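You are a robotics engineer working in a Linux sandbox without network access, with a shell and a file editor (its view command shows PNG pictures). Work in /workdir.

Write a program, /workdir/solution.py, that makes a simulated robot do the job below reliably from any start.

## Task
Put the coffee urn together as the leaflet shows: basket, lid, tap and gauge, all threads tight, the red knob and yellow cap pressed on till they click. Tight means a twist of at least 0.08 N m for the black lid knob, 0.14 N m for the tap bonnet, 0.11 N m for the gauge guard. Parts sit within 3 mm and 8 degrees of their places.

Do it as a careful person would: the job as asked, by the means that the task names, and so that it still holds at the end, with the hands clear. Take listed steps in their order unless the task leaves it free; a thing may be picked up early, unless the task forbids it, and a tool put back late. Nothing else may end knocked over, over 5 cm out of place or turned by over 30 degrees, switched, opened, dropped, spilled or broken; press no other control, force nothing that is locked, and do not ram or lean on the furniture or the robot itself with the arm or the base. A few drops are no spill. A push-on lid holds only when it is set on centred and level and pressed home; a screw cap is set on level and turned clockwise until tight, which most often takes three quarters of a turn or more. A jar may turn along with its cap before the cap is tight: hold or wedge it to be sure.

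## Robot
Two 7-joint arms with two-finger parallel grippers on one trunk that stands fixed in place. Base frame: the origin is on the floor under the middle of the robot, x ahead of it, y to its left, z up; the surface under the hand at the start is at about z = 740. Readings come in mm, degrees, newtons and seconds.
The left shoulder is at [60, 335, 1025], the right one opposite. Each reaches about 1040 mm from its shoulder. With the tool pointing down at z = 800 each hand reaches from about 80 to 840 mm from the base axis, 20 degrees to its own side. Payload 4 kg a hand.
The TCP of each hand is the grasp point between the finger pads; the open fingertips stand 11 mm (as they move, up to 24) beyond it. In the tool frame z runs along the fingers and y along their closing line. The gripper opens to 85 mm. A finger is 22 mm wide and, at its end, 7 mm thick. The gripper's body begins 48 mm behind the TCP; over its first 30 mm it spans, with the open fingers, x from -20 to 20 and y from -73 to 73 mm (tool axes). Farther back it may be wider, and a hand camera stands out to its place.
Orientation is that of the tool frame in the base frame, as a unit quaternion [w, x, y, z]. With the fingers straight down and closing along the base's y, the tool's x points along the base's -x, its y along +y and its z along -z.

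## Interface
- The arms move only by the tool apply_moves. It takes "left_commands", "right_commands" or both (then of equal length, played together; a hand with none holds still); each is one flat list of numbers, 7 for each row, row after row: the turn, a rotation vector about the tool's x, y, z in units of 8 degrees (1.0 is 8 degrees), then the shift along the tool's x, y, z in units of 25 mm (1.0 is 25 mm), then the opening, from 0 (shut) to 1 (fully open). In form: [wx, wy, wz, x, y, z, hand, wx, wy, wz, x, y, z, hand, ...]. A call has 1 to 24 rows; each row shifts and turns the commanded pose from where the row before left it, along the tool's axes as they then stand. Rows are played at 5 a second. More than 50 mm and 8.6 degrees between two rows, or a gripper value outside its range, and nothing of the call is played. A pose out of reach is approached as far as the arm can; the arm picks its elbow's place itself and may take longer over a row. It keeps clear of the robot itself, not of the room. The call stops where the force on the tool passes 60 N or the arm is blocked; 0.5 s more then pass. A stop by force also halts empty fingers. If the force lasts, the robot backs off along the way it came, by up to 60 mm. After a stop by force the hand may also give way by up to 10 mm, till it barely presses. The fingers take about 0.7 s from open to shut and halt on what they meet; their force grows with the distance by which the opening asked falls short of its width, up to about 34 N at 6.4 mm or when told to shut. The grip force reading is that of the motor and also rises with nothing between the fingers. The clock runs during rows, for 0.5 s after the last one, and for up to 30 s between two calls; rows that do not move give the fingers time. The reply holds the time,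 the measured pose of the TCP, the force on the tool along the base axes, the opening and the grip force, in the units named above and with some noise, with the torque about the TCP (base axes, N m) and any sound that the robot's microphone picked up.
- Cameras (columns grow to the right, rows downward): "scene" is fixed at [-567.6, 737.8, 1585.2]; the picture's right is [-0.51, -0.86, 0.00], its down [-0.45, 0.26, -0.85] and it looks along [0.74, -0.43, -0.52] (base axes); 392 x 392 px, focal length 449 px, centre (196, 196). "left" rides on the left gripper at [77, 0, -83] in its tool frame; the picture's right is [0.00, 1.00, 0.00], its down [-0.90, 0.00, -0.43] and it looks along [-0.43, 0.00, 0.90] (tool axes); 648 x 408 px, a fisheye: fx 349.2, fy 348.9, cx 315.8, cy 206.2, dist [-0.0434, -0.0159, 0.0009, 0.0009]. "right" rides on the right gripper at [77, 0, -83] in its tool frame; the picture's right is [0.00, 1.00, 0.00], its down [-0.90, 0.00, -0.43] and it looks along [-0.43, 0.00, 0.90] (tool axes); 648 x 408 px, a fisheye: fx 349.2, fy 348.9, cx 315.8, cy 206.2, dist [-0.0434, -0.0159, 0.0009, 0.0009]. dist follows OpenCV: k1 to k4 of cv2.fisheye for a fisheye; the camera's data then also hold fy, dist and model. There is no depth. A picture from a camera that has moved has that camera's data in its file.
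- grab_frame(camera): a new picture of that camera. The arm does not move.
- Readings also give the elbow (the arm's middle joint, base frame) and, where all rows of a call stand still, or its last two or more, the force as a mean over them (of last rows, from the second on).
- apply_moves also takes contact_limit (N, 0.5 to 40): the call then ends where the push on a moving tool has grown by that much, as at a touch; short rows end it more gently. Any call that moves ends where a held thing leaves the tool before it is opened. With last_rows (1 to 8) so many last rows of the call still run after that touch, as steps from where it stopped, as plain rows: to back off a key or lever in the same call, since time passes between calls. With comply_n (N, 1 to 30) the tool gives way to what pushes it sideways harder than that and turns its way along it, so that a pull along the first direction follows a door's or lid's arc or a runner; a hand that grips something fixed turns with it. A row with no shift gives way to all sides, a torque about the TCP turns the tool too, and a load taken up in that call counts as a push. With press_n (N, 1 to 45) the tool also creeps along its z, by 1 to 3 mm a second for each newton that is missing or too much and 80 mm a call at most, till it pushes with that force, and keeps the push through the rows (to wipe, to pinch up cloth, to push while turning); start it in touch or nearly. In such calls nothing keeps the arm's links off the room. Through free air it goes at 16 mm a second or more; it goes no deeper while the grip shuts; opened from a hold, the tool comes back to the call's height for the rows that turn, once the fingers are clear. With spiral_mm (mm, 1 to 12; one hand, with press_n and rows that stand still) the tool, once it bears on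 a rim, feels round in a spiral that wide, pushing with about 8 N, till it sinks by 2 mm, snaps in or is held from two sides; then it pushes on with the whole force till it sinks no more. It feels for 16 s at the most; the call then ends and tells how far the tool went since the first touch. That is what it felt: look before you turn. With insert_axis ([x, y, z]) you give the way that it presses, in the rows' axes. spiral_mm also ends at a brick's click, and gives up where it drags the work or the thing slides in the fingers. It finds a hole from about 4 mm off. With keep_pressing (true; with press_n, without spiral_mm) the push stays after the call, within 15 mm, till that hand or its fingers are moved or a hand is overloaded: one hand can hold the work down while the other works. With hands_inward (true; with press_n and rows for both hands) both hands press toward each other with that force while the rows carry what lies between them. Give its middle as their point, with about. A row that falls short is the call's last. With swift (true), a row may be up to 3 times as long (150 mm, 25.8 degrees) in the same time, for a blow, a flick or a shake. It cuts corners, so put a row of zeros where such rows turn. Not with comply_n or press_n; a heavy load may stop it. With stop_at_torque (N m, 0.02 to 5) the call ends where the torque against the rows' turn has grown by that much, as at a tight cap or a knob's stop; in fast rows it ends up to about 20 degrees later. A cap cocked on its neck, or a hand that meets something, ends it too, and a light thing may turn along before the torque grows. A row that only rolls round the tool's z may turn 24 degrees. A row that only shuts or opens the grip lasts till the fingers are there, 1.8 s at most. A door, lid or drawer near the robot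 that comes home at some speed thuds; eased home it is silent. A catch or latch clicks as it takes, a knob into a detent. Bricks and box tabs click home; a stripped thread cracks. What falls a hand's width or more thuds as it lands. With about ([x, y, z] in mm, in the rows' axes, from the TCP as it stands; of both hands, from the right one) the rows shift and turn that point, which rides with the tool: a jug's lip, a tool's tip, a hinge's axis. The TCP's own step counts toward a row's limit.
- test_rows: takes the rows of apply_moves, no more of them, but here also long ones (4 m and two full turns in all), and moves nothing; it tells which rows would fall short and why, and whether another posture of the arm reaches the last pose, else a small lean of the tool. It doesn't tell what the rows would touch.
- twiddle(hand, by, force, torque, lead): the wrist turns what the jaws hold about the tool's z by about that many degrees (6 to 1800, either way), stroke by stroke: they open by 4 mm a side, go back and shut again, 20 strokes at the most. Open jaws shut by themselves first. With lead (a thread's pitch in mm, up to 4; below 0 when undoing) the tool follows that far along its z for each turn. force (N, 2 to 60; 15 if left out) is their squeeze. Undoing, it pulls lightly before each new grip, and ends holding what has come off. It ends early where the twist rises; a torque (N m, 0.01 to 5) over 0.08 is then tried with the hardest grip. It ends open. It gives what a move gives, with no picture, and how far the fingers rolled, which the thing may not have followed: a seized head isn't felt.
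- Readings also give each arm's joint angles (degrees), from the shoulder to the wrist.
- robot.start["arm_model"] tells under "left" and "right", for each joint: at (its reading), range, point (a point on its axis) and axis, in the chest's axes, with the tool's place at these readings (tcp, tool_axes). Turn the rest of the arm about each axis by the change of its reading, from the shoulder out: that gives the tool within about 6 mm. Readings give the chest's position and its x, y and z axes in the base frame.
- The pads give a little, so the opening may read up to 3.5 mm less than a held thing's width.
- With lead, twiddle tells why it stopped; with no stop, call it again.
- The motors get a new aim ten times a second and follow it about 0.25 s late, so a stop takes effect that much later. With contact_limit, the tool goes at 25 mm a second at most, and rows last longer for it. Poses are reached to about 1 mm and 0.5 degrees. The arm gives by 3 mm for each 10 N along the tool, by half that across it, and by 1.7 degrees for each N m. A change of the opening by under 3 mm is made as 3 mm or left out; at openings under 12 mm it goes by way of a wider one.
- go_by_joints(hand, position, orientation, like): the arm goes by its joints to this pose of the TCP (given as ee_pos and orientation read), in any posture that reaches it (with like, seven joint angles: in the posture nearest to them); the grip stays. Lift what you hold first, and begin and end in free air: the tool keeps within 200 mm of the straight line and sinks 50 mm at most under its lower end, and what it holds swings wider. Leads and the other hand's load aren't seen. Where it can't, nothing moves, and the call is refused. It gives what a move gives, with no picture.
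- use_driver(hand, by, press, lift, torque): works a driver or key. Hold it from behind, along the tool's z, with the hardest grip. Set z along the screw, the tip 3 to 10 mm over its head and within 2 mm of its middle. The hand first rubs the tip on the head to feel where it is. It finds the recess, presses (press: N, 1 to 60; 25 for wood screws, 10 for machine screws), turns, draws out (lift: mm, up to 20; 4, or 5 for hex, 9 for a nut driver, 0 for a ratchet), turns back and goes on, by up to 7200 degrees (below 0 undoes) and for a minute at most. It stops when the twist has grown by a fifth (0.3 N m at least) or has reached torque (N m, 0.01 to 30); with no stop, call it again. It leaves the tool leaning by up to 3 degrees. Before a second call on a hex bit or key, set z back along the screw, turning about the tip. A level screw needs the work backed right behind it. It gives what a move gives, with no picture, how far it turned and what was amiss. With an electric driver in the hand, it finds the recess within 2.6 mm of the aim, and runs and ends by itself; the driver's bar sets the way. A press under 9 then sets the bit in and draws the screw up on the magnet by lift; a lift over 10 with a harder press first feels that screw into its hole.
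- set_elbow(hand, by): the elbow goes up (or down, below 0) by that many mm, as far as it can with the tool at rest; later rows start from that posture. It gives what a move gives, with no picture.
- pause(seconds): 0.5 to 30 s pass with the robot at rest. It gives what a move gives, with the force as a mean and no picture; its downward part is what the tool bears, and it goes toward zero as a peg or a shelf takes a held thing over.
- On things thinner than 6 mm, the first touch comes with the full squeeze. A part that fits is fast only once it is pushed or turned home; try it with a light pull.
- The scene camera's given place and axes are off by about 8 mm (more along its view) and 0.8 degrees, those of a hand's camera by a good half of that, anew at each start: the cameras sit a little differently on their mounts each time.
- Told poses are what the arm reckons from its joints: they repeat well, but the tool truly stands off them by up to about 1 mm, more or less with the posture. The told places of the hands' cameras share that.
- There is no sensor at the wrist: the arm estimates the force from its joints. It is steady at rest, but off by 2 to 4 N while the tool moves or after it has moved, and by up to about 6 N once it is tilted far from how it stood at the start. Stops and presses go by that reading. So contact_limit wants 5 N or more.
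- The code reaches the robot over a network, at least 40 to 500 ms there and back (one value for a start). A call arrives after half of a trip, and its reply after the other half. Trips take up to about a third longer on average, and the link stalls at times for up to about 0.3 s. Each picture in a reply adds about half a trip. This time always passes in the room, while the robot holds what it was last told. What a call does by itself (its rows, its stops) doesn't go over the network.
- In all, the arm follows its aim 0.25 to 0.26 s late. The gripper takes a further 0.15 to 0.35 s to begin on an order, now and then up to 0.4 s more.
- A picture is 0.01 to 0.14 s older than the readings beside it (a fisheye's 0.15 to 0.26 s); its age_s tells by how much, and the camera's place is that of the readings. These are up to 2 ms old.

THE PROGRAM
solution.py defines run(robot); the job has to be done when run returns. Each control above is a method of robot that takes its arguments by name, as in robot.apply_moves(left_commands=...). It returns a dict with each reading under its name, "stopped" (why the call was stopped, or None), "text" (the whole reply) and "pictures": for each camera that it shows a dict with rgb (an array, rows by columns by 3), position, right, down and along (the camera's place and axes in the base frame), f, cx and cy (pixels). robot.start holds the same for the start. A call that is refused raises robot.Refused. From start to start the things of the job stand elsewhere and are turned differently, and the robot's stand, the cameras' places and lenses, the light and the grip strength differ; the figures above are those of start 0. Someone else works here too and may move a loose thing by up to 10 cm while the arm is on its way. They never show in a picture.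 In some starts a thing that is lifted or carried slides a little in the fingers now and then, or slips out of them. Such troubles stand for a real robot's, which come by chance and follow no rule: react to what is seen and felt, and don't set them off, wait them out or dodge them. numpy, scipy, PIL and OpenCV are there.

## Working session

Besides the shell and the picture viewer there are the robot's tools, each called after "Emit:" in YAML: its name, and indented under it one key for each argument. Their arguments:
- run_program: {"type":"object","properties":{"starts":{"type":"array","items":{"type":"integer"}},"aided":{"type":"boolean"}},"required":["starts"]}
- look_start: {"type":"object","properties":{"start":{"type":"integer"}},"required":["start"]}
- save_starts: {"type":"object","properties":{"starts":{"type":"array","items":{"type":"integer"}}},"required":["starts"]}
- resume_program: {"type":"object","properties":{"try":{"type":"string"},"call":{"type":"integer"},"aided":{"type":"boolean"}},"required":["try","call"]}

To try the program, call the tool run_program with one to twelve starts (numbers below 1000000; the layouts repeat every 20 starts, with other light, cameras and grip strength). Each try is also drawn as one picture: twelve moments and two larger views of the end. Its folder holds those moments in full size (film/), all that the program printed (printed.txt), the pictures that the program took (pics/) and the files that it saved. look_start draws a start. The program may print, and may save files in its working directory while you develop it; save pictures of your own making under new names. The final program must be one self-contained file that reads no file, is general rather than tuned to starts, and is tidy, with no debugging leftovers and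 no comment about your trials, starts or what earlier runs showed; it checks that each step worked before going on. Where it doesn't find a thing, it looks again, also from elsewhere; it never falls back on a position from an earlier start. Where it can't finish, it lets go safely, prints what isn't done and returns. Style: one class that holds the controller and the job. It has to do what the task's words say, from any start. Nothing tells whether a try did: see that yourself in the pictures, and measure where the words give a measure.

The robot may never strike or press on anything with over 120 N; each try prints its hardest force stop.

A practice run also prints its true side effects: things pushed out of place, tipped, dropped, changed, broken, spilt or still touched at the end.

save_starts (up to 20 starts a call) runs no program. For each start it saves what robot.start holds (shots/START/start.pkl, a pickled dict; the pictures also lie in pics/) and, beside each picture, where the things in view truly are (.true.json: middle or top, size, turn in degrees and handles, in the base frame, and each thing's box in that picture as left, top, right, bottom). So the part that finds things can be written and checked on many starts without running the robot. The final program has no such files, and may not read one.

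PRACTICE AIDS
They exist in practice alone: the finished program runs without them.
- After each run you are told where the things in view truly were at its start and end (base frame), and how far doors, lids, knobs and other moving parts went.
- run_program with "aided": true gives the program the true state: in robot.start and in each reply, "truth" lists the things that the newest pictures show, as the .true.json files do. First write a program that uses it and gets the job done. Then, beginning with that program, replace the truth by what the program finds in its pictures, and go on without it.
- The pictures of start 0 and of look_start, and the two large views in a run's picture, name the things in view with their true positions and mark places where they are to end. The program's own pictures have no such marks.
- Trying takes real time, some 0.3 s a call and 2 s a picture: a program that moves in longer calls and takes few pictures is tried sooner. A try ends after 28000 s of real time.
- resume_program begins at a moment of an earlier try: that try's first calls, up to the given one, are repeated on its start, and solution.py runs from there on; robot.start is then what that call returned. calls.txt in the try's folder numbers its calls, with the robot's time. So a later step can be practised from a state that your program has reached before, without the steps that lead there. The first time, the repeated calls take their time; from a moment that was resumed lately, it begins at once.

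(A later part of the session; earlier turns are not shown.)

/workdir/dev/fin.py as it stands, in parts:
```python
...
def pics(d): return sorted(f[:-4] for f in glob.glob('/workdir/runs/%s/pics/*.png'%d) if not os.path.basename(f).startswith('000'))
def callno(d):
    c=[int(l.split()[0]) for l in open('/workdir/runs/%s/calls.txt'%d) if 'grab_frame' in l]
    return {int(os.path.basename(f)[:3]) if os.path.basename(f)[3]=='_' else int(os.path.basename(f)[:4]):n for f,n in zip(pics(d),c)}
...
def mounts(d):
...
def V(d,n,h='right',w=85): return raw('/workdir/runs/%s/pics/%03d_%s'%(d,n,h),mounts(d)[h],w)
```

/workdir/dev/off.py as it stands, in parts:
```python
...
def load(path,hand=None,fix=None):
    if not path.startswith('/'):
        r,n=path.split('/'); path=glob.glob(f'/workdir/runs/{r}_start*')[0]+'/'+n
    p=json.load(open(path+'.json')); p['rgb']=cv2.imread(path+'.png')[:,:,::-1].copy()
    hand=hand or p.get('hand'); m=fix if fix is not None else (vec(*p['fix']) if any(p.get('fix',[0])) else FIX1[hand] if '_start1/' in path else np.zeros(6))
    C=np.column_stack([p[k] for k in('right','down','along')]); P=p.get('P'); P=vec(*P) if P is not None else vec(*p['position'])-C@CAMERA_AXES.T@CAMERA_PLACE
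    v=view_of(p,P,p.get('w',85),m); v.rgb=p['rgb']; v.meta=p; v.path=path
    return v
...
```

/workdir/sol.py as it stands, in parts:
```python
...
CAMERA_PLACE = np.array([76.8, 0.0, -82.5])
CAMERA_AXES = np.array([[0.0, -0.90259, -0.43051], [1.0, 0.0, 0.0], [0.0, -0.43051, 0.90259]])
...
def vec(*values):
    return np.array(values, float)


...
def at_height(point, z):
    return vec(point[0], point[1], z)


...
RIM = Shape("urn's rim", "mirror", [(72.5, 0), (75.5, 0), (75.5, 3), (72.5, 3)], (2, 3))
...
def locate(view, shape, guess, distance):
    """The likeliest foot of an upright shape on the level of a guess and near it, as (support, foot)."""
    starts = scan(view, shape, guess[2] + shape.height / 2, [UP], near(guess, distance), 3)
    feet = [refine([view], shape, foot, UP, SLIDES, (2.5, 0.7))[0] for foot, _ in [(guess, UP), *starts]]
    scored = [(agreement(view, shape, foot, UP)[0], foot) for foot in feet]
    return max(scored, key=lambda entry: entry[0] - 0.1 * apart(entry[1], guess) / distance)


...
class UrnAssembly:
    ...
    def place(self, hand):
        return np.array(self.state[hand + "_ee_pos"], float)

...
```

Emit:
run_program:
  starts: [250,251,252,253,254,255,256,257,258,259,260,261]
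  aided: false

```text
start 250: the program ran to its end; ended at 1177 s after 680 calls; force stops 0; side effects: none; picture: runs/053_start250/film.png
truly, at the start (base frame, mm): coffee urn body middle [649.0, -45.0, 847.0], turned -77.0 degrees; pump tube middle [698.0, 166.0, 827.0], turned -97.0 degrees; wide basket spring middle [625.0, -241.0, 756.0], turned -90.0 degrees; coffee basket middle [522.0, 213.0, 769.0], turned -97.0 degrees; mesh filter middle [535.0, 357.0, 756.0], turned -97.0 degrees; water spreader middle [715.0, -276.0, 753.0], turned -90.0 degrees; urn lid middle [693.0, 311.0, 766.0], turned -97.0 degrees; seat cup middle [515.0, -241.0, 754.0], turned -90.0 degrees; tap stem middle [515.0, -306.0, 776.0], turned -90.0 degrees; narrow tap spring middle [492.0, -529.0, 750.0], turned 53.0 degrees; gauge seal middle [526.0, -403.0, 749.0], turned -117.0 degrees; gauge tube middle [740.0, -381.0, 807.0], turned -90.0 degrees; black lid knob middle [675.0, -471.0, 759.0], turned 24.0 degrees; tap bonnet middle [590.0, -301.0, 756.0], turned -90.0 degrees; red tap knob middle [585.0, -366.0, 760.0], turned -90.0 degrees; gauge guard middle [771.0, -425.0, 810.0], turned -133.0 degrees
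truly, at the end (base frame, mm): coffee urn body middle [529.0, -59.0, 847.0], turned 60.0 degrees; urn lid middle [498.0, -41.0, 967.0], turned 112.0 degrees; seat cup middle [614.0, -109.0, 821.0], turned -102.0 degrees; tap stem middle [614.0, -109.0, 849.0], turned -125.0 degrees; narrow tap spring middle [614.0, -109.0, 843.0], turned 21.0 degrees; gauge seal middle [524.0, -155.0, 816.0], turned 172.0 degrees; gauge tube middle [523.0, -155.0, 883.0], turned -140.0 degrees; black lid knob middle [498.0, -41.0, 991.0], turned -38.0 degrees; tap bonnet middle [615.0, -109.0, 847.0], turned -149.0 degrees; red tap knob middle [614.0, -109.0, 883.0], turned -120.0 degrees; gauge guard middle [524.0, -155.0, 887.0], turned 99.0 degrees; gauge cap middle [524.0, -155.0, 956.0], turned 12.0 degrees; urn tap tray middle [625.0, -341.0, 755.0], turned -90.0 degrees; urn lid tray middle [620.0, 270.0, 746.0], turned -97.0 degrees
The urn is put together.

start 251: the program ran to its end; ended at 1177 s after 678 calls; force stops 0; side effects: none; picture: runs/053_start251/film.png
truly, at the start (base frame, mm): coffee urn body middle [572.0, 57.0, 847.0], turned -88.0 degrees; pump tube middle [669.0, 291.0, 827.0], turned -84.0 degrees; wide basket spring middle [575.0, -141.0, 756.0], turned -90.0 degrees; coffee basket middle [488.0, 298.0, 769.0], turned -84.0 degrees; mesh filter middle [468.0, 440.0, 756.0], turned -84.0 degrees; water spreader middle [665.0, -176.0, 753.0], turned -90.0 degrees; urn lid middle [633.0, 431.0, 766.0], turned -84.0 degrees; seat cup middle [465.0, -141.0, 754.0], turned -90.0 degrees; tap stem middle [465.0, -206.0, 776.0], turned -90.0 degrees; narrow tap spring middle [479.0, -439.0, 750.0], turned 26.0 degrees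; gauge seal middle [438.0, -331.0, 749.0], turned -177.0 degrees; gauge tube middle [690.0, -281.0, 807.0], turned -90.0 degrees; black lid knob middle [641.0, -426.0, 754.0], turned 135.0 degrees; tap bonnet middle [540.0, -201.0, 756.0], turned -90.0 degrees; red tap knob middle [535.0, -266.0, 760.0], turned -90.0 degrees; gauge guard middle [621.0, -338.0, 757.0], turned 50.0 degrees
truly, at the end (base frame, mm): coffee urn body middle [528.0, 67.0, 847.0], turned 59.0 degrees; urn lid middle [498.0, 85.0, 967.0], turned -132.0 degrees; seat cup middle [613.0, 15.0, 821.0], turned -105.0 degrees; tap stem middle [613.0, 15.0, 849.0], turned -125.0 degrees; narrow tap spring middle [613.0, 15.0, 843.0], turned -15.0 degrees; gauge seal middle [523.0, -29.0, 816.0], turned 109.0 degrees; gauge tube middle [523.0, -29.0, 883.0], turned -167.0 degrees; black lid knob middle [498.0, 85.0, 991.0], turned 147.0 degrees; tap bonnet middle [614.0, 15.0, 847.0], turned -163.0 degrees; red tap knob middle [613.0, 15.0, 883.0], turned -91.0 degrees; gauge guard middle [522.0, -29.0, 887.0], turned 101.0 degrees; gauge cap middle [522.0, -29.0, 956.0], turned 158.0 degrees; urn lid tray middle [570.0, 374.0, 746.0], turned -84.0 degrees; urn tap tray middle [575.0, -241.0, 755.0], turned -90.0 degrees
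red tap knob: the red tap knob did not come up; trying again
The urn is put together.

start 252: the program ran to its end; ended at 2193 s after 1389 calls; force stops 0; side effects: none; picture: runs/053_start252/film.png
truly, at the start (base frame, mm): coffee urn body middle [433.0, 5.0, 847.0], turned -99.0 degrees; pump tube middle [594.0, 244.0, 827.0], turned -92.0 degrees; wide basket spring middle [475.0, -191.0, 756.0], turned -90.0 degrees; coffee basket middle [415.0, 276.0, 769.0], turned -92.0 degrees; mesh filter middle [416.0, 420.0, 756.0], turned -92.0 degrees; water spreader middle [565.0, -226.0, 753.0], turned -90.0 degrees; urn lid middle [586.0, 376.0, 766.0], turned 86.0 degrees; seat cup middle [365.0, -191.0, 754.0], turned -90.0 degrees; tap stem middle [365.0, -256.0, 776.0], turned -90.0 degrees; narrow tap spring middle [321.0, -333.0, 755.0], turned -149.0 degrees; gauge seal middle [450.0, -472.0, 744.0], turned -21.0 degrees; gauge tube middle [590.0, -331.0, 807.0], turned -90.0 degrees; black lid knob middle [515.0, -346.0, 759.0], turned -10.0 degrees; tap bonnet middle [440.0, -251.0, 756.0], turned -90.0 degrees; red tap knob middle [435.0, -316.0, 760.0], turned -90.0 degrees; gauge guard middle [537.0, -386.0, 758.0], turned 30.0 degrees
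truly, at the end (base frame, mm): 
coffee basket: the coffee basket is no longer where it was seen; trying again
coffee basket: the left arm was stopped on its way (stopped in row 8 (left hand): the held thing left the tool; the commanded pose is now the measured one); trying again
gauge cap: the right arm was stopped on its way (stopped in row 8 (right hand): the held thing left the tool; the commanded pose is now the measured one); trying again
gauge cap: the gauge cap does not go into its place; trying again
gauge cap: the gauge cap does not go into its place; trying again
gauge cap: the gauge cap does not go into its place; trying again
gauge cap: the gauge cap does not go into its place; trying again
gauge cap: the gauge cap does not go into its place; trying again
gauge cap: the gauge cap does not go into its place; trying again
gauge cap: the gauge cap does not go into its place; trying again
gauge cap: the gauge cap does not go into its place; trying again
gauge cap: the gauge cap does not go into its place; trying again
gauge cap: the gauge cap does not go into its place; trying again
gauge cap: the gauge cap does not go into its place; trying again
Stopped: the gauge cap could not be fitted. Not fitted: gauge cap.

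start 253: the program ran to its end; ended at 1267 s after 792 calls; force stops 0; side effects: none; picture: runs/053_start253/film.png
truly, at the start (base frame, mm): coffee urn body middle [498.0, -39.0, 847.0], turned -3.0 degrees; pump tube middle [554.0, 188.0, 827.0], turned -92.0 degrees; wide basket spring middle [475.0, -241.0, 756.0], turned -90.0 degrees; coffee basket middle [375.0, 219.0, 769.0], turned -92.0 degrees; mesh filter middle [368.0, 355.0, 756.0], turned 85.0 degrees; water spreader middle [565.0, -276.0, 753.0], turned -90.0 degrees; urn lid middle [537.0, 331.0, 766.0], turned -92.0 degrees; seat cup middle [365.0, -241.0, 754.0], turned -90.0 degrees; tap stem middle [365.0, -306.0, 776.0], turned -90.0 degrees; narrow tap spring middle [340.0, -432.0, 755.0], turned -76.0 degrees; gauge seal middle [348.0, -527.0, 744.0], turned -53.0 degrees; gauge tube middle [590.0, -381.0, 807.0], turned -90.0 degrees; black lid knob middle [518.0, -517.0, 754.0], turned 12.0 degrees; tap bonnet middle [440.0, -301.0, 756.0], turned -90.0 degrees; red tap knob middle [435.0, -366.0, 760.0], turned -90.0 degrees; gauge guard middle [512.0, -391.0, 758.0], turned -106.0 degrees
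truly, at the end (base frame, mm): coffee urn body middle [529.0, -22.0, 847.0], turned 62.0 degrees; urn lid middle [498.0, -5.0, 967.0], turned -132.0 degrees; tap stem middle [618.0, -69.0, 849.0], turned -105.0 degrees; gauge seal middle [530.0, -118.0, 816.0], turned -150.0 degrees; gauge tube middle [436.0, -129.0, 746.0], turned -79.0 degrees; black lid knob middle [498.0, -5.0, 991.0], turned 108.0 degrees; tap bonnet middle [617.0, -69.0, 847.0], turned -136.0 degrees; red tap knob middle [618.0, -69.0, 883.0], turned -103.0 degrees; gauge guard middle [600.0, -150.0, 805.0], turned 101.0 degrees; gauge cap middle [370.0, -387.0, 754.0], turned -30.0 degrees; urn tap tray middle [475.0, -341.0, 755.0], turned -90.0 degrees; urn lid tray middle [467.0, 284.0, 746.0], turned -92.0 degrees
gauge guard: the gauge tube is not where it was; trying again
gauge guard: the gauge tube is not where it was; trying again
gauge guard: the gauge tube is not where it was; trying again
gauge guard: the gauge tube is not where it was; trying again
gauge guard: the gauge tube is not where it was; trying again
gauge guard: the gauge tube is not where it was; trying again
gauge guard: the gauge tube is not where it was; trying again
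gauge guard: the gauge tube is not where it was; trying again
gauge guard: the gauge tube is not where it was; trying again
gauge guard: the gauge tube is not where it was; trying again
gauge guard: the gauge tube is not where it was; trying again
gauge guard: the gauge tube is not where it was; trying again
Stopped: the gauge guard could not be fitted. Not fitted: gauge guard, gauge cap.

start 254: the program ran to its end; ended at 1220 s after 701 calls; force stops 0; side effects: none; picture: runs/053_start254/film.png
truly, at the start (base frame, mm): coffee urn body middle [497.0, 1.0, 847.0], turned 170.0 degrees; pump tube middle [561.0, 212.0, 827.0], turned -100.0 degrees; wide basket spring middle [475.0, -191.0, 756.0], turned -90.0 degrees; coffee basket middle [389.0, 269.0, 769.0], turned -100.0 degrees; mesh filter middle [409.0, 412.0, 756.0], turned -100.0 degrees; water spreader middle [565.0, -226.0, 753.0], turned -90.0 degrees; urn lid middle [565.0, 357.0, 766.0], turned -100.0 degrees; seat cup middle [365.0, -191.0, 754.0], turned -90.0 degrees; tap stem middle [365.0, -256.0, 776.0], turned -90.0 degrees; narrow tap spring middle [456.0, -492.0, 750.0], turned 150.0 degrees; gauge seal middle [301.0, -404.0, 744.0], turned -3.0 degrees; gauge tube middle [590.0, -331.0, 807.0], turned -90.0 degrees; black lid knob middle [617.0, -463.0, 754.0], turned -65.0 degrees; tap bonnet middle [440.0, -251.0, 756.0], turned -90.0 degrees; red tap knob middle [435.0, -316.0, 760.0], turned -90.0 degrees; gauge guard middle [546.0, -470.0, 805.0], turned -2.0 degrees
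truly, at the end (base frame, mm): coffee urn body middle [523.0, -58.0, 847.0], turned 61.0 degrees; urn lid middle [490.0, -41.0, 967.0], turned -138.0 degrees; seat cup middle [610.0, -106.0, 821.0], turned -100.0 degrees; tap stem middle [610.0, -106.0, 849.0], turned -135.0 degrees; narrow tap spring middle [610.0, -106.0, 843.0], turned 150.0 degrees; gauge seal middle [522.0, -154.0, 816.0], turned -160.0 degrees; gauge tube middle [521.0, -155.0, 883.0], turned -167.0 degrees; black lid knob middle [490.0, -41.0, 991.0], turned 38.0 degrees; tap bonnet middle [610.0, -106.0, 847.0], turned -140.0 degrees; red tap knob middle [610.0, -106.0, 883.0], turned -102.0 degrees; gauge guard middle [521.0, -154.0, 887.0], turned -74.0 degrees; gauge cap middle [521.0, -154.0, 956.0], turned -140.0 degrees; urn lid tray middle [489.0, 320.0, 746.0], turned -100.0 degrees; urn tap tray middle [475.0, -291.0, 755.0], turned -90.0 degrees
gauge seal: the gauge seal has left its place in the fingers; trying again
The urn is put together.

start 255: the program ran to its end; ended at 1325 s after 720 calls; force stops 0; side effects: none; picture: runs/053_start255/film.png
truly, at the start (base frame, mm): coffee urn body middle [639.0, 9.0, 847.0], turned -179.0 degrees; pump tube middle [713.0, 210.0, 827.0], turned -95.0 degrees; wide basket spring middle [625.0, -191.0, 756.0], turned -90.0 degrees; coffee basket middle [536.0, 252.0, 769.0], turned -95.0 degrees; mesh filter middle [545.0, 395.0, 756.0], turned -95.0 degrees; water spreader middle [715.0, -226.0, 753.0], turned -90.0 degrees; urn lid middle [705.0, 354.0, 766.0], turned -95.0 degrees; seat cup middle [515.0, -191.0, 754.0], turned -90.0 degrees; tap stem middle [515.0, -256.0, 776.0], turned -90.0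 degrees; narrow tap spring middle [557.0, -459.0, 746.0], turned -179.0 degrees; gauge seal middle [622.0, -494.0, 744.0], turned 73.0 degrees; gauge tube middle [740.0, -331.0, 807.0], turned -90.0 degrees; black lid knob middle [673.0, -346.0, 759.0], turned 23.0 degrees; tap bonnet middle [590.0, -251.0, 756.0], turned -90.0 degrees; red tap knob middle [585.0, -316.0, 760.0], turned -90.0 degrees; gauge guard middle [770.0, -406.0, 810.0], turned -157.0 degrees
truly, at the end (base frame, mm): coffee urn body middle [524.0, -48.0, 847.0], turned 59.0 degrees; urn lid middle [494.0, -30.0, 967.0], turned -143.0 degrees; seat cup middle [609.0, -100.0, 821.0], turned -58.0 degrees; tap stem middle [609.0, -100.0, 849.0], turned -120.0 degrees; narrow tap spring middle [609.0, -99.0, 843.0], turned 156.0 degrees; gauge seal middle [518.0, -144.0, 816.0], turned -13.0 degrees; gauge tube middle [517.0, -144.0, 883.0], turned 167.0 degrees; black lid knob middle [494.0, -30.0, 991.0], turned -5.0 degrees; tap bonnet middle [609.0, -99.0, 847.0], turned -143.0 degrees; red tap knob middle [609.0, -100.0, 883.0], turned -121.0 degrees; gauge guard middle [518.0, -144.0, 887.0], turned 79.0 degrees; gauge cap middle [518.0, -144.0, 956.0], turned 113.0 degrees; urn tap tray middle [625.0, -291.0, 755.0], turned -90.0 degrees; urn lid tray middle [632.0, 311.0, 746.0], turned -95.0 degrees
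narrow tap spring: the narrow tap spring is no longer where it was seen; trying again
The urn is put together.

start 256: the program ran to its end; ended at 1609 s after 922 calls; force stops 0; side effects: cu glass on the floor; picture: runs/053_start256/film.png
truly, at the start (base frame, mm): coffee urn body middle [692.0, 4.0, 847.0], turned 94.0 degrees; pump tube middle [732.0, 224.0, 827.0], turned -91.0 degrees; wide basket spring middle [625.0, -191.0, 756.0], turned -90.0 degrees; coffee basket middle [552.0, 252.0, 769.0], turned -91.0 degrees; mesh filter middle [550.0, 396.0, 756.0], turned -91.0 degrees; water spreader middle [715.0, -226.0, 753.0], turned -90.0 degrees; urn lid middle [713.0, 367.0, 766.0], turned -91.0 degrees; seat cup middle [515.0, -191.0, 754.0], turned -90.0 degrees; tap stem middle [515.0, -256.0, 776.0], turned -90.0 degrees; narrow tap spring middle [472.0, -397.0, 755.0], turned -109.0 degrees; gauge seal middle [521.0, -421.0, 749.0], turned -102.0 degrees; gauge tube middle [740.0, -331.0, 807.0], turned -90.0 degrees; black lid knob middle [687.0, -354.0, 759.0], turned -139.0 degrees; tap bonnet middle [590.0, -251.0, 756.0], turned -90.0 degrees; red tap knob middle [585.0, -316.0, 760.0], turned -90.0 degrees; gauge guard middle [740.0, -391.0, 810.0], turned -90.0 degrees
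truly, at the end (base frame, mm): coffee urn body middle [525.0, -16.0, 847.0], turned 62.0 degrees; urn lid middle [495.0, 0.0, 967.0], turned -154.0 degrees; tap stem middle [613.0, -64.0, 849.0], turned -119.0 degrees; gauge seal middle [641.0, -378.0, 749.0], turned 178.0 degrees; black lid knob middle [495.0, 0.0, 991.0], turned 0.0 degrees; tap bonnet middle [613.0, -63.0, 847.0], turned -140.0 degrees; red tap knob middle [613.0, -64.0, 883.0], turned -118.0 degrees; gauge guard middle [700.0, -200.0, 810.0], turned -56.0 degrees; gauge cap middle [532.0, -380.0, 754.0], turned 123.0 degrees; urn tap tray middle [625.0, -291.0, 755.0], turned -90.0 degrees; urn lid tray middle [644.0, 319.0, 746.0], turned -91.0 degrees
gauge guard: the gauge guard does not go into its place; trying again
gauge guard: the gauge tube is not where it was; trying again
gauge guard: the gauge tube is not where it was; trying again
gauge guard: the gauge tube is not where it was; trying again
gauge guard: the gauge tube is not where it was; trying again
gauge guard: the gauge tube is not where it was; trying again
gauge guard: the gauge tube is not where it was; trying again
gauge guard: the gauge tube is not where it was; trying again
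gauge guard: the gauge tube is not where it was; trying again
gauge guard: the gauge tube is not where it was; trying again
gauge guard: the gauge tube is not where it was; trying again
gauge guard: the gauge tube is not where it was; trying again
Stopped: the gauge guard could not be fitted. Not fitted: gauge guard, gauge cap.

start 257: the program ran to its end; ended at 1383 s after 714 calls; force stops 0; side effects: none; picture: runs/053_start257/film.png
truly, at the start (base frame, mm): coffee urn body middle [547.0, -28.0, 847.0], turned -97.0 degrees; pump tube middle [606.0, 186.0, 827.0], turned -90.0 degrees; wide basket spring middle [525.0, -241.0, 756.0], turned -90.0 degrees; coffee basket middle [426.0, 211.0, 769.0], turned -90.0 degrees; mesh filter middle [421.0, 355.0, 756.0], turned -90.0 degrees; water spreader middle [615.0, -276.0, 753.0], turned -90.0 degrees; urn lid middle [584.0, 329.0, 766.0], turned -90.0 degrees; seat cup middle [415.0, -241.0, 754.0], turned -90.0 degrees; tap stem middle [415.0, -306.0, 776.0], turned -90.0 degrees; narrow tap spring middle [435.0, -528.0, 750.0], turned 124.0 degrees; gauge seal middle [370.0, -517.0, 744.0], turned -124.0 degrees; gauge tube middle [640.0, -381.0, 807.0], turned -90.0 degrees; black lid knob middle [578.0, -525.0, 754.0], turned 52.0 degrees; tap bonnet middle [490.0, -301.0, 756.0], turned -90.0 degrees; red tap knob middle [485.0, -366.0, 760.0], turned -90.0 degrees; gauge guard middle [592.0, -451.0, 758.0], turned -18.0 degrees
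truly, at the end (base frame, mm): coffee urn body middle [527.0, -46.0, 847.0], turned 60.0 degrees; urn lid middle [496.0, -28.0, 967.0], turned -136.0 degrees; seat cup middle [613.0, -95.0, 821.0], turned -103.0 degrees; tap stem middle [613.0, -96.0, 849.0], turned -121.0 degrees; narrow tap spring middle [614.0, -95.0, 843.0], turned 87.0 degrees; gauge seal middle [524.0, -142.0, 816.0], turned -147.0 degrees; gauge tube middle [523.0, -142.0, 883.0], turned -170.0 degrees; black lid knob middle [496.0, -28.0, 991.0], turned 82.0 degrees; tap bonnet middle [613.0, -95.0, 847.0], turned -162.0 degrees; red tap knob middle [613.0, -96.0, 883.0], turned -120.0 degrees; gauge guard middle [524.0, -142.0, 887.0], turned 85.0 degrees; gauge cap middle [524.0, -142.0, 956.0], turned 49.0 degrees; urn tap tray middle [525.0, -341.0, 755.0], turned -90.0 degrees; urn lid tray middle [516.0, 279.0, 746.0], turned -90.0 degrees
The urn is put together.

start 258: the program ran to its end; ended at 1304 s after 738 calls; force stops 0; side effects: none; picture: runs/053_start258/film.png
truly, at the start (base frame, mm): coffee urn body middle [587.0, 25.0, 847.0], turned -179.0 degrees; pump tube middle [634.0, 238.0, 827.0], turned -84.0 degrees; wide basket spring middle [539.0, -187.0, 756.0], turned -90.0 degrees; coffee basket middle [453.0, 245.0, 769.0], turned -84.0 degrees; mesh filter middle [434.0, 388.0, 756.0], turned -84.0 degrees; water spreader middle [629.0, -222.0, 753.0], turned -90.0 degrees; urn lid middle [598.0, 378.0, 766.0], turned -84.0 degrees; seat cup middle [429.0, -188.0, 754.0], turned -90.0 degrees; tap stem middle [429.0, -253.0, 776.0], turned -90.0 degrees; narrow tap spring middle [484.0, -349.0, 755.0], turned -31.0 degrees;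 gauge seal middle [509.0, -490.0, 744.0], turned -97.0 degrees; gauge tube middle [655.0, -327.0, 807.0], turned -90.0 degrees; black lid knob middle [609.0, -382.0, 759.0], turned -18.0 degrees; tap bonnet middle [504.0, -248.0, 756.0], turned -90.0 degrees; red tap knob middle [500.0, -313.0, 760.0], turned -90.0 degrees; gauge guard middle [612.0, -475.0, 753.0], turned 15.0 degrees
truly, at the end (base frame, mm): coffee urn body middle [523.0, -24.0, 847.0], turned 57.0 degrees; urn lid middle [493.0, -4.0, 967.0], turned -121.0 degrees; seat cup middle [607.0, -78.0, 821.0], turned -100.0 degrees; tap stem middle [607.0, -78.0, 849.0], turned -123.0 degrees; narrow tap spring middle [607.0, -78.0, 843.0], turned -124.0 degrees; gauge seal middle [515.0, -120.0, 816.0], turned -174.0 degrees; gauge tube middle [514.0, -119.0, 883.0], turned -178.0 degrees; black lid knob middle [493.0, -4.0, 991.0], turned 26.0 degrees; tap bonnet middle [607.0, -78.0, 847.0], turned -150.0 degrees; red tap knob middle [607.0, -78.0, 883.0], turned -123.0 degrees; gauge guard middle [515.0, -119.0, 887.0], turned 131.0 degrees; gauge cap middle [515.0, -119.0, 956.0], turned 82.0 degrees; urn lid tray middle [536.0, 322.0, 746.0], turned -84.0 degrees; urn tap tray middle [540.0, -287.0, 755.0], turned -90.0 degrees
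coffee basket: the coffee basket is no longer where it was seen; trying again
The urn is put together.

start 259: the program ran to its end; ended at 1318 s after 737 calls; force stops 0; side effects: none; picture: runs/053_start259/film.png
truly, at the start (base frame, mm): coffee urn body middle [490.0, 17.0, 847.0], turned -81.0 degrees; pump tube middle [640.0, 239.0, 827.0], turned -86.0 degrees; wide basket spring middle [525.0, -191.0, 756.0], turned -90.0 degrees; coffee basket middle [459.0, 251.0, 769.0], turned -86.0 degrees; mesh filter middle [443.0, 395.0, 756.0], turned -86.0 degrees; water spreader middle [615.0, -226.0, 753.0], turned -90.0 degrees; urn lid middle [608.0, 380.0, 766.0], turned -86.0 degrees; seat cup middle [415.0, -191.0, 754.0], turned -90.0 degrees; tap stem middle [415.0, -256.0, 776.0], turned -90.0 degrees; narrow tap spring middle [480.0, -364.0, 755.0], turned -137.0 degrees; gauge seal middle [394.0, -470.0, 744.0], turned 48.0 degrees; gauge tube middle [640.0, -331.0, 807.0], turned -90.0 degrees; black lid knob middle [663.0, -415.0, 759.0], turned 170.0 degrees; tap bonnet middle [490.0, -251.0, 756.0], turned -90.0 degrees; red tap knob middle [485.0, -316.0, 760.0], turned -90.0 degrees; gauge guard middle [563.0, -478.0, 753.0], turned 157.0 degrees
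truly, at the end (base frame, mm): coffee urn body middle [527.0, 8.0, 847.0], turned 60.0 degrees; urn lid middle [496.0, 26.0, 967.0], turned -119.0 degrees; seat cup middle [614.0, -42.0, 821.0], turned -142.0 degrees; tap stem middle [614.0, -42.0, 849.0], turned -121.0 degrees; narrow tap spring middle [614.0, -43.0, 843.0], turned -98.0 degrees; gauge seal middle [524.0, -88.0, 816.0], turned -27.0 degrees; gauge tube middle [524.0, -88.0, 883.0], turned -162.0 degrees; black lid knob middle [496.0, 26.0, 991.0], turned -107.0 degrees; tap bonnet middle [614.0, -42.0, 847.0], turned -151.0 degrees; red tap knob middle [614.0, -42.0, 883.0], turned -119.0 degrees; gauge guard middle [524.0, -88.0, 887.0], turned 126.0 degrees; gauge cap middle [524.0, -88.0, 956.0], turned -32.0 degrees; urn lid tray middle [544.0, 326.0, 746.0], turned -86.0 degrees; urn tap tray middle [525.0, -290.0, 755.0], turned -90.0 degrees
gauge guard: the gauge guard did not come up; trying again
The urn is put together.

start 260: the program ran to its end; ended at 1187 s after 697 calls; force stops 0; side effects: none; picture: runs/053_start260/film.png
truly, at the start (base frame, mm): coffee urn body middle [485.0, 113.0, 847.0], turned -103.0 degrees; pump tube middle [552.0, 340.0, 827.0], turned -92.0 degrees; wide basket spring middle [475.0, -91.0, 756.0], turned -90.0 degrees; coffee basket middle [373.0, 372.0, 769.0], turned -92.0 degrees; mesh filter middle [374.0, 516.0, 756.0], turned -92.0 degrees; water spreader middle [565.0, -126.0, 753.0], turned -90.0 degrees; urn lid middle [536.0, 483.0, 766.0], turned -92.0 degrees; seat cup middle [365.0, -91.0, 754.0], turned -90.0 degrees; tap stem middle [365.0, -156.0, 776.0], turned -90.0 degrees; narrow tap spring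 middle [419.0, -320.0, 755.0], turned -80.0 degrees; gauge seal middle [374.0, -261.0, 749.0], turned 39.0 degrees; gauge tube middle [590.0, -231.0, 807.0], turned -90.0 degrees; black lid knob middle [614.0, -379.0, 754.0], turned -124.0 degrees; tap bonnet middle [440.0, -151.0, 756.0], turned -90.0 degrees; red tap knob middle [435.0, -216.0, 760.0], turned -90.0 degrees; gauge guard middle [544.0, -407.0, 752.0], turned -58.0 degrees
truly, at the end (base frame, mm): coffee urn body middle [528.0, 93.0, 847.0], turned 58.0 degrees; urn lid middle [498.0, 112.0, 967.0], turned -123.0 degrees; seat cup middle [613.0, 41.0, 821.0], turned -161.0 degrees; tap stem middle [613.0, 41.0, 849.0], turned -152.0 degrees; narrow tap spring middle [613.0, 40.0, 843.0], turned -99.0 degrees; gauge seal middle [522.0, -3.0, 816.0], turned -59.0 degrees; gauge tube middle [522.0, -2.0, 883.0], turned -154.0 degrees; black lid knob middle [498.0, 112.0, 991.0], turned -51.0 degrees; tap bonnet middle [613.0, 41.0, 847.0], turned -151.0 degrees; red tap knob middle [613.0, 41.0, 883.0], turned -136.0 degrees; gauge guard middle [522.0, -3.0, 887.0], turned -102.0 degrees; gauge cap middle [522.0, -3.0, 956.0], turned 92.0 degrees; urn lid tray middle [466.0, 436.0, 746.0], turned -92.0 degrees; urn tap tray middle [475.0, -191.0, 755.0], turned -90.0 degrees
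The urn is put together.

start 261: the program ran to its end; ended at 285 s after 154 calls; force stops 0; side effects: none; picture: runs/053_start261/film.png
truly, at the start (base frame, mm): coffee urn body middle [567.0, -45.0, 847.0], turned -100.0 degrees; pump tube middle [655.0, 190.0, 827.0], turned -89.0 degrees; wide basket spring middle [525.0, -241.0, 756.0], turned -90.0 degrees; coffee basket middle [475.0, 211.0, 769.0], turned -89.0 degrees; mesh filter middle [467.0, 355.0, 756.0], turned -89.0 degrees; water spreader middle [615.0, -276.0, 753.0], turned -90.0 degrees; urn lid middle [650.0, 322.0, 766.0], turned -13.0 degrees; seat cup middle [415.0, -241.0, 754.0], turned -90.0 degrees; tap stem middle [415.0, -306.0, 776.0], turned -90.0 degrees; narrow tap spring middle [459.0, -526.0, 750.0], turned -123.0 degrees; gauge seal middle [439.0, -398.0, 749.0], turned -156.0 degrees; gauge tube middle [640.0, -381.0, 807.0], turned -90.0 degrees; black lid knob middle [556.0, -458.0, 759.0], turned 20.0 degrees; tap bonnet middle [490.0, -301.0, 756.0], turned -90.0 degrees; red tap knob middle [485.0, -366.0, 760.0], turned -90.0 degrees; gauge guard middle [613.0, -437.0, 810.0], turned -172.0 degrees
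truly, at the end (base frame, mm): coffee urn body middle [492.0, 25.0, 851.0], turned 12.0 degrees; pump tube middle [655.0, 190.0, 827.0], turned -89.0 degrees; wide basket spring middle [525.0, -241.0, 756.0], turned -90.0 degrees; coffee basket middle [474.0, 212.0, 769.0], turned -89.0 degrees; mesh filter middle [467.0, 355.0, 756.0], turned -89.0 degrees; water spreader middle [615.0, -276.0, 753.0], turned -90.0 degrees; urn lid middle [651.0, 322.0, 766.0], turned -13.0 degrees; seat cup middle [415.0, -241.0, 754.0], turned -90.0 degrees; tap stem middle [415.0, -306.0, 776.0], turned -90.0 degrees; narrow tap spring middle [459.0, -526.0, 750.0], turned -123.0 degrees; gauge seal middle [439.0, -398.0, 749.0], turned -156.0 degrees; gauge tube middle [640.0, -381.0, 807.0], turned -90.0 degrees; black lid knob middle [556.0, -458.0, 759.0], turned 20.0 degrees; tap bonnet middle [490.0, -301.0, 756.0], turned -90.0 degrees; red tap knob middle [485.0, -366.0, 760.0], turned -90.0 degrees; gauge guard middle [613.0, -437.0, 810.0], turned -172.0 degrees
Stopped: the urn is not to be found. Not fitted: pump tube, wide basket spring, coffee basket, mesh filter, water spreader, urn lid, black lid knob, seat cup, tap stem, narrow tap spring, tap bonnet, red tap knob, gauge seal, gauge tube, gauge guard, gauge cap.
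```

```bash
cd /workdir
for s in 252 253 256 261; do ls runs/053_start$s/pics | wc -l; done; sed -n 1,5p runs/053_start253/calls.txt | cut -c1-250; ls runs/053_start253; grep -n '' runs/053_start261/calls.txt | sed -n 55,154p | cut -c1-200
```

```text
434
372
412
114
1 2.3 s go_by_joints
2 6.7 s go_by_joints
3 10.7 s apply_moves
4 10.8 s grab_frame
5 12.4 s apply_moves
calls.txt
film
film.png
pics
printed.txt
solution.py
55:55 98.6 s grab_frame
56:56 102.0 s apply_moves
57:57 102.2 s grab_frame
58:58 105.4 s apply_moves
59:59 105.7 s grab_frame
60:60 108.9 s apply_moves
61:61 109.2 s grab_frame
62:62 111.3 s apply_moves
63:63 111.7 s grab_frame
64:64 114.7 s apply_moves
65:65 118.3 s apply_moves
66:66 119.5 s apply_moves
67:67 119.8 s grab_frame
68:68 121.7 s apply_moves
69:69 122.0 s grab_frame
70:70 124.9 s apply_moves
71:71 126.1 s apply_moves
72:72 126.4 s grab_frame
73:73 129.3 s apply_moves
74:74 129.6 s grab_frame
75:75 133.4 s apply_moves
76:76 137.2 s apply_moves
77:77 138.6 s apply_moves
78:78 141.2 s apply_moves
79:79 144.0 s apply_moves
80:80 145.8 s apply_moves
81:81 151.4 s apply_moves
82:82 153.6 s apply_moves
83:83 156.8 s apply_moves
84:84 158.8 s apply_moves
85:85 161.0 s apply_moves
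86:86 163.4 s apply_moves
87:87 164.7 s apply_moves
88:88 167.2 s apply_moves
89:89 168.8 s apply_moves
90:90 169.2 s grab_frame
91:91 171.3 s apply_moves
92:92 171.6 s grab_frame
93:93 174.8 s apply_moves
94:94 175.1 s grab_frame
95:95 177.9 s apply_moves
96:96 179.1 s apply_moves
97:97 179.4 s grab_frame
98:98 183.1 s apply_moves
99:99 185.7 s apply_moves
100:100 187.1 s apply_moves
101:101 189.7 s apply_moves
102:102 192.1 s apply_moves
103:103 193.9 s apply_moves
104:104 199.5 s apply_moves
105:105 201.8 s apply_moves
106:106 205.9 s apply_moves
107:107 208.7 s apply_moves
108:108 211.1 s apply_moves
109:109 211.4 s grab_frame
110:110 214.0 s apply_moves
111:111 214.3 s grab_frame
112:112 217.2 s apply_moves
113:113 217.5 s grab_frame
114:114 220.5 s apply_moves
115:115 220.8 s grab_frame
116:116 223.4 s apply_moves
117:117 223.7 s grab_frame
118:118 226.7 s apply_moves
119:119 227.0 s grab_frame
120:120 230.1 s apply_moves
121:121 230.4 s grab_frame
122:122 233.2 s apply_moves
123:123 234.4 s apply_moves
124:124 234.7 s grab_frame
125:125 237.9 s apply_moves
126:126 239.2 s apply_moves
127:127 239.5 s grab_frame
128:128 242.7 s apply_moves
129:129 243.9 s apply_moves
130:130 244.2 s grab_frame
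131:131 246.8 s apply_moves
132:132 247.2 s grab_frame
133:133 250.0 s apply_moves
134:134 251.2 s apply_moves
135:135 251.5 s grab_frame
136:136 254.6 s apply_moves
137:137 254.9 s grab_frame
138:138 257.9 s apply_moves
139:139 258.2 s grab_frame
140:140 261.4 s apply_moves
141:141 261.8 s grab_frame
142:142 265.0 s apply_moves
143:143 266.3 s apply_moves
144:144 266.6 s grab_frame
145:145 269.3 s apply_moves
146:146 269.6 s grab_frame
147:147 272.5 s apply_moves
148:148 272.8 s grab_frame
149:149 274.6 s apply_moves
150:150 275.6 s apply_moves
151:151 277.3 s apply_moves
152:152 278.9 s apply_moves
153:153 283.3 s apply_moves
154:154 284.5 s apply_moves
```

View /workdir/runs/053_start261/film.png

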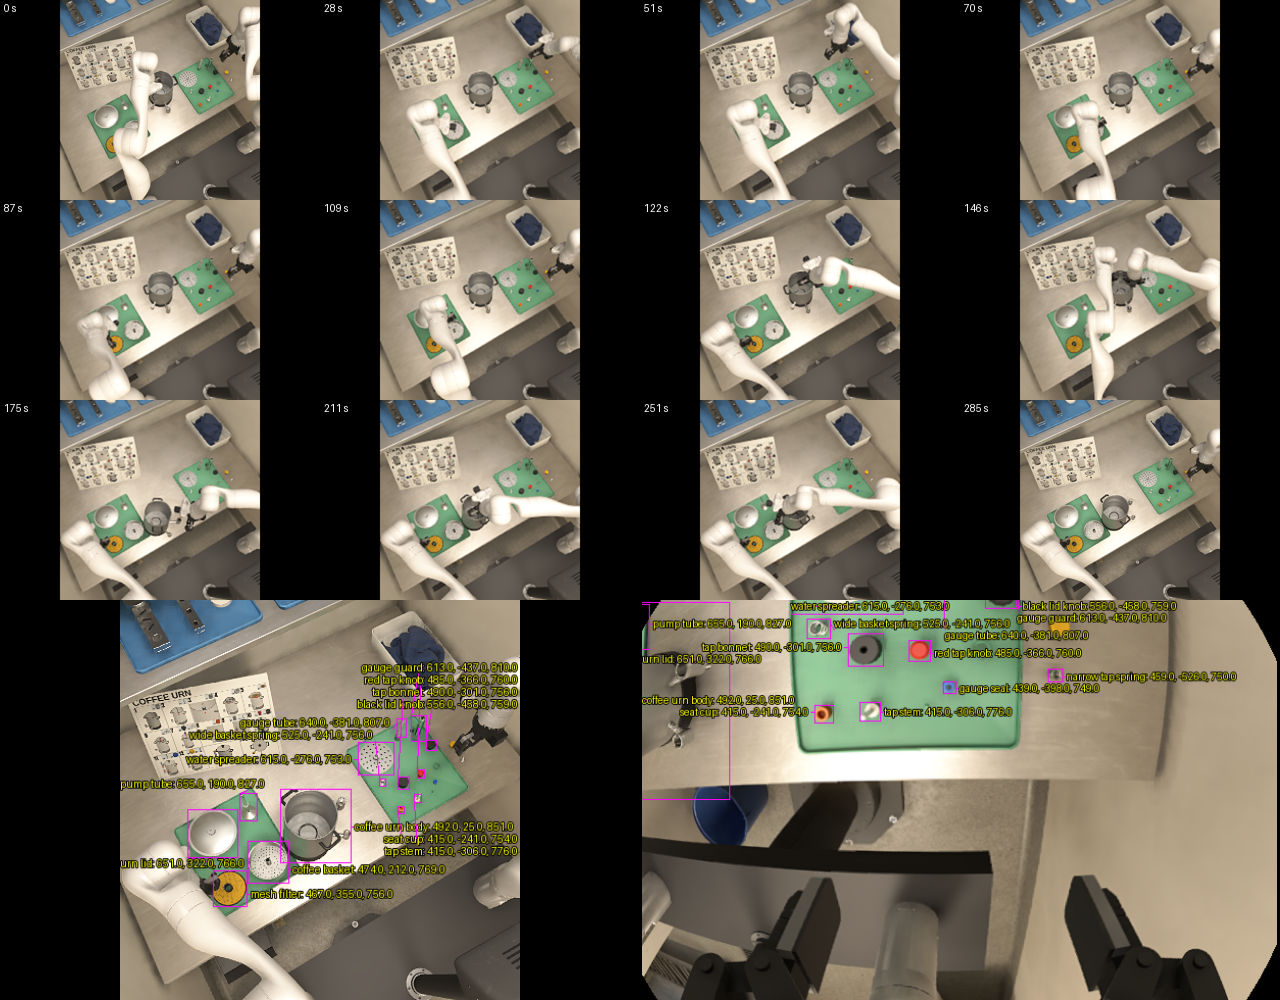

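```bash
cd /workdir; cat src/p*.py > sol.py; cat > tmp/d53.py <<'EOF'
from fin import *
d='053_start261'; cn=callno(d); m=mounts(d)['right']; print(m)
ims=[]
for n,c in cn.items():
    if c>=67:
        v=V(d,n)
        s,u=locate(v,RIM,at_height(v.eye+vec(40,0,0),952),220)
        print(n,c,v.place.round(),'rim %.2f'%s,u.round(1))
        if len(ims)<12: ims.append(cv2.putText(cv2.resize(v.rgb[:,:,::-1].copy(),(486,306)),'%d call %d'%(n,c),(5,20),0,.7,(0,0,255),2))
cv2.imwrite('/workdir/tmp/m261.png',np.vstack([np.hstack(ims[i:i+3]) for i in range(0,12,3)]))
EOF
cat > tmp/d53b.py <<'EOF'
from fin import *
for s in (252,253,256):
    d='053_start%d'%s; cn=callno(d)
    T={int(l.split()[0]):l.split()[1] for l in open('/workdir/runs/%s/calls.txt'%d)}
    print(d); out=[]
    for f in pics(d):
        n=int(os.path.basename(f).split('_')[0]); c=cn[n]
        if 560<c<(900 if s==252 else 760):
            p=json.load(open(f+'.json')); C=np.column_stack([p[k] for k in('right','down','along')]); Pl=vec(*p['position'])-C@CAMERA_AXES.T@CAMERA_PLACE
            out.append('%d(c%d t%s) %s'%(n,c,T[c],Pl.round().astype(int).tolist()))
    print('; '.join(out))
EOF
(PYTHONPATH=dev:$PYTHONPATH python3 tmp/d53.py > tmp/o1.txt 2>&1 &  PYTHONPATH=dev:$PYTHONPATH python3 tmp/d53b.py; wait); cat tmp/o1.txt
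```

```text
053_start252
318(c566 t949.2) [494, 4, 1022]; 321(c582 t968.9) [494, 6, 1030]; 323(c604 t998.0) [557, 273, 898]; 325(c606 t1000.1) [550, 373, 898]; 327(c608 t1001.6) [586, 375, 836]; 335(c611 t1005.0) [421, 60, 1057]; 342(c618 t1016.0) [493, 5, 1051]; 345(c625 t1024.1) [482, -244, 903]; 347(c627 t1027.5) [480, -344, 903]; 350(c629 t1029.0) [517, -345, 826]; 358(c631 t1035.0) [493, 4, 1081]; 400(c638 t1045.2) [495, 5, 1072]; 403(c646 t1066.6) [291, -115, 914]; 405(c648 t1068.2) [334, -205, 914]; 407(c650 t1076.4) [365, -191, 826]; 415(c657 t1088.6) [606, -64, 933]; 423(c664 t1109.1) [577, -83, 1000]; 426(c666 t1110.8) [307, -168, 915]; 428(c668 t1116.0) [332, -265, 916]; 430(c676 t1127.8) [366, -256, 853]; 439(c716 t1236.7) [609, -69, 963]; 446(c719 t1245.1) [609, -68, 939]; 449(c721 t1246.6) [287, -233, 917]; 451(c723 t1249.3) [288, -333, 918]; 453(c731 t1261.5) [331, -333, 823]; 462(c740 t1275.2) [600, -295, 1045]; 469(c742 t1276.7) [584, -330, 897]; 471(c744 t1280.9) [565, -233, 897]; 473(c751 t1291.5) [599, -225, 822]; 480(c767 t1309.3) [608, -68, 968]; 488(c787 t1334.1) [608, -68, 926]; 491(c799 t1358.0) [385, -160, 908]; 493(c801 t1359.7) [407, -258, 908]; 495(c803 t1363.7) [441, -250, 820]; 503(c810 t1374.1) [609, -69, 965]; 577(c826 t1392.0) [608, -68, 926]; 582(c846 t1416.6) [394, -217, 909]; 584(c857 t1439.2) [400, -316, 909]; 586(c859 t1440.7) [435, -316, 827]; 593(c861 t1445.1) [608, -67, 973]; 602(c868 t1455.5) [610, -68, 933]; 605(c884 t1473.3) [450, -366, 907]
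053_start253
618(c565 t936.7) [656, -257, 920]; 620(c567 t938.2) [627, -161, 920]; 622(c569 t943.0) [661, -150, 923]; 630(c577 t954.9) [527, -107, 1138]; 632(c579 t956.9) [505, -114, 1163]; 640(c586 t967.1) [422, -5, 1142]; 642(c588 t969.8) [567, -89, 1021]; 644(c590 t972.4) [386, 118, 1036]; 647(c593 t978.0) [531, -102, 1140]; 649(c595 t979.7) [506, -110, 1164]; 657(c603 t991.2) [426, -3, 1143]; 659(c605 t993.9) [568, -90, 1022]; 662(c608 t998.7) [386, 118, 1036]; 666(c612 t1005.4) [531, -103, 1140]; 668(c614 t1007.1) [506, -110, 1164]; 677(c622 t1018.3) [424, -3, 1143]; 679(c624 t1021.0) [567, -90, 1022]; 681(c626 t1023.6) [385, 118, 1037]; 684(c629 t1029.2) [531, -102, 1139]; 686(c631 t1030.9) [507, -110, 1165]; 695(c640 t1043.3) [424, -3, 1143]; 697(c642 t1046.0) [567, -90, 1022]; 699(c644 t1048.6) [385, 118, 1035]; 703(c648 t1055.3) [530, -102, 1139]; 705(c650 t1057.1) [505, -109, 1164]; 713(c658 t1068.5) [424, -4, 1143]; 716(c660 t1071.2) [565, -91, 1022]; 719(c663 t1076.2) [385, 117, 1036]; 723(c667 t1082.8) [531, -103, 1139]; 725(c669 t1084.5) [506, -109, 1164]; 733(c677 t1095.9) [426, -3, 1143]; 736(c680 t1099.6) [565, -90, 1021]; 738(c682 t1102.2) [385, 119, 1036]; 742(c686 t1108.8) [531, -103, 1138]; 744(c688 t1110.5) [506, -110, 1164]; 752(c696 t1122.0) [425, -4, 1143]; 754(c698 t1124.6) [566, -90, 1022]; 756(c700 t1127.2) [385, 118, 1036]; 761(c704 t1133.8) [531, -103, 1139]; 763(c706 t1135.5) [506, -110, 1165]; 771(c714 t1146.9) [425, -3, 1143]; 774(c717 t1150.6) [565, -89, 1022]; 777(c720 t1155.5) [385, 119, 1036]; 780(c723 t1161.3) [531, -103, 1138]; 782(c725 t1163.1) [507, -110, 1164]; 790(c733 t1174.7) [425, -3, 1143]; 793(c736 t1178.3) [566, -90, 1022]; 795(c738 t1181.0) [385, 118, 1036]; 799(c742 t1187.5) [531, -103, 1140]; 801(c744 t1189.3) [505, -110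, 1164]; 809(c751 t1199.6) [425, -4, 1142]; 812(c754 t1203.2) [566, -90, 1022]; 815(c757 t1207.9) [385, 118, 1037]
053_start256
622(c566 t1015.4) [496, -128, 984]; 625(c569 t1019.3) [704, -232, 911]; 627(c571 t1021.1) [704, -332, 911]; 629(c573 t1025.2) [739, -331, 909]; 636(c580 t1037.4) [525, -113, 1002]; 643(c587 t1046.6) [526, -114, 997]; 645(c589 t1050.5) [713, -290, 918]; 647(c591 t1052.3) [705, -390, 918]; 649(c593 t1058.0) [740, -392, 929]; 657(c600 t1070.0) [522, -102, 1139]; 690(c633 t1117.7) [601, -296, 1044]; 702(c644 t1139.7) [612, -273, 922]; 704(c646 t1141.4) [606, -373, 922]; 706(c648 t1146.1) [673, -346, 920]; 708(c650 t1147.9) [655, -443, 920]; 710(c652 t1155.3) [699, -480, 817]; 718(c660 t1169.2) [600, -296, 1044]; 727(c668 t1190.5) [629, -133, 919]; 729(c670 t1192.2) [646, -231, 920]; 731(c672 t1197.0) [675, -97, 917]; 734(c675 t1200.2) [696, -195, 918]; 736(c677 t1206.0) [756, -181, 816]; 743(c684 t1216.7) [600, -296, 1044]; 750(c691 t1236.2) [660, -355, 921]; 752(c693 t1238.0) [646, -255, 921]; 754(c695 t1245.6) [686, -284, 818]; 762(c702 t1258.4) [600, -296, 1045]; 769(c709 t1277.2) [648, -251, 920]; 771(c711 t1278.9) [646, -350, 920]; 774(c714 t1284.7) [681, -351, 929]; 782(c722 t1297.1) [523, -104, 1139]; 784(c724 t1299.0) [525, -110, 1165]; 792(c732 t1311.0) [419, 0, 1142]; 794(c734 t1314.1) [560, -88, 1021]; 797(c736 t1317.0) [383, 123, 1036]; 801(c740 t1324.2) [527, -100, 1140]; 803(c742 t1326.0) [529, -107, 1164]; 811(c750 t1338.1) [419, 0, 1142]; 814(c753 t1342.2) [557, -89, 1023]; 817(c756 t1347.5) [385, 125, 1037]; 820(c759 t1353.2) [526, -99, 1139]
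[ 4.77 -0.52  3.81 -0.33 -0.1   0.09]
83 67 [ 525.   20. 1144.] rim 0.70 [602.  -51.8 952. ]
86 69 [ 527.  -52. 1143.] rim 0.62 [602.4 -51.4 952. ]
89 72 [ 692. -137. 1022.] rim 0.17 [ 785.3 -242.5  952. ]
92 74 [ 455.    4. 1028.] rim 0.74 [601.9 -50.8 952. ]
112 90 [ 421.  -51. 1143.] rim 0.71 [448.2  59.5 952. ]
114 92 [ 374.   58. 1142.] rim 0.81 [449.5  57.1 952. ]
117 94 [ 320.  -48. 1036.] rim 0.27 [ 442.4 -156.9  952. ]
120 97 [ 538.  121. 1021.] rim 0.31 [564.1 205.1 952. ]
135 109 [ 422.   57. 1143.] rim 0.81 [485.3  51.7 952. ]
137 111 [ 440. -105. 1033.] rim 0.58 [482.   54.5 952. ]
139 113 [ 486.  167. 1022.] rim 0.23 [533.1 233.  952. ]
141 115 [ 411.   52. 1143.] rim 0.79 [485.3  52.  952. ]
144 117 [ 440. -104. 1033.] rim 0.56 [482.5  54.5 952. ]
146 119 [ 485.  168. 1022.] rim 0.24 [533.4 233.7 952. ]
148 121 [ 410.   82. 1143.] rim 0.80 [484.8  52.3 952. ]
151 124 [ 436. -113. 1032.] rim 0.56 [483.4  51.3 952. ]
155 127 [ 487.  176. 1022.] rim 0.22 [534.3 238.6 952. ]
158 130 [ 410.   23. 1142.] rim 0.81 [484.6  51.9 952. ]
160 132 [ 440.  -94. 1031.] rim 0.54 [482.8  51.6 952. ]
164 135 [ 485.  158. 1023.] rim 0.19 [534.2 227.1 952. ]
166 137 [ 410.  101. 1144.] rim 0.74 [484.  53. 952.]
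168 139 [ 434. -120. 1033.] rim 0.57 [483.8  51.3 952. ]
170 141 [ 489.  184. 1021.] rim 0.24 [535.4 240.8 952. ]
174 144 [ 409.    3. 1143.] rim 0.80 [484.9  52.2 952. ]
176 146 [ 443.  -89. 1032.] rim 0.55 [482.7  54.9 952. ]
178 148 [ 482.  152. 1021.] rim 0.24 [532.7 234.3 952. ]
```

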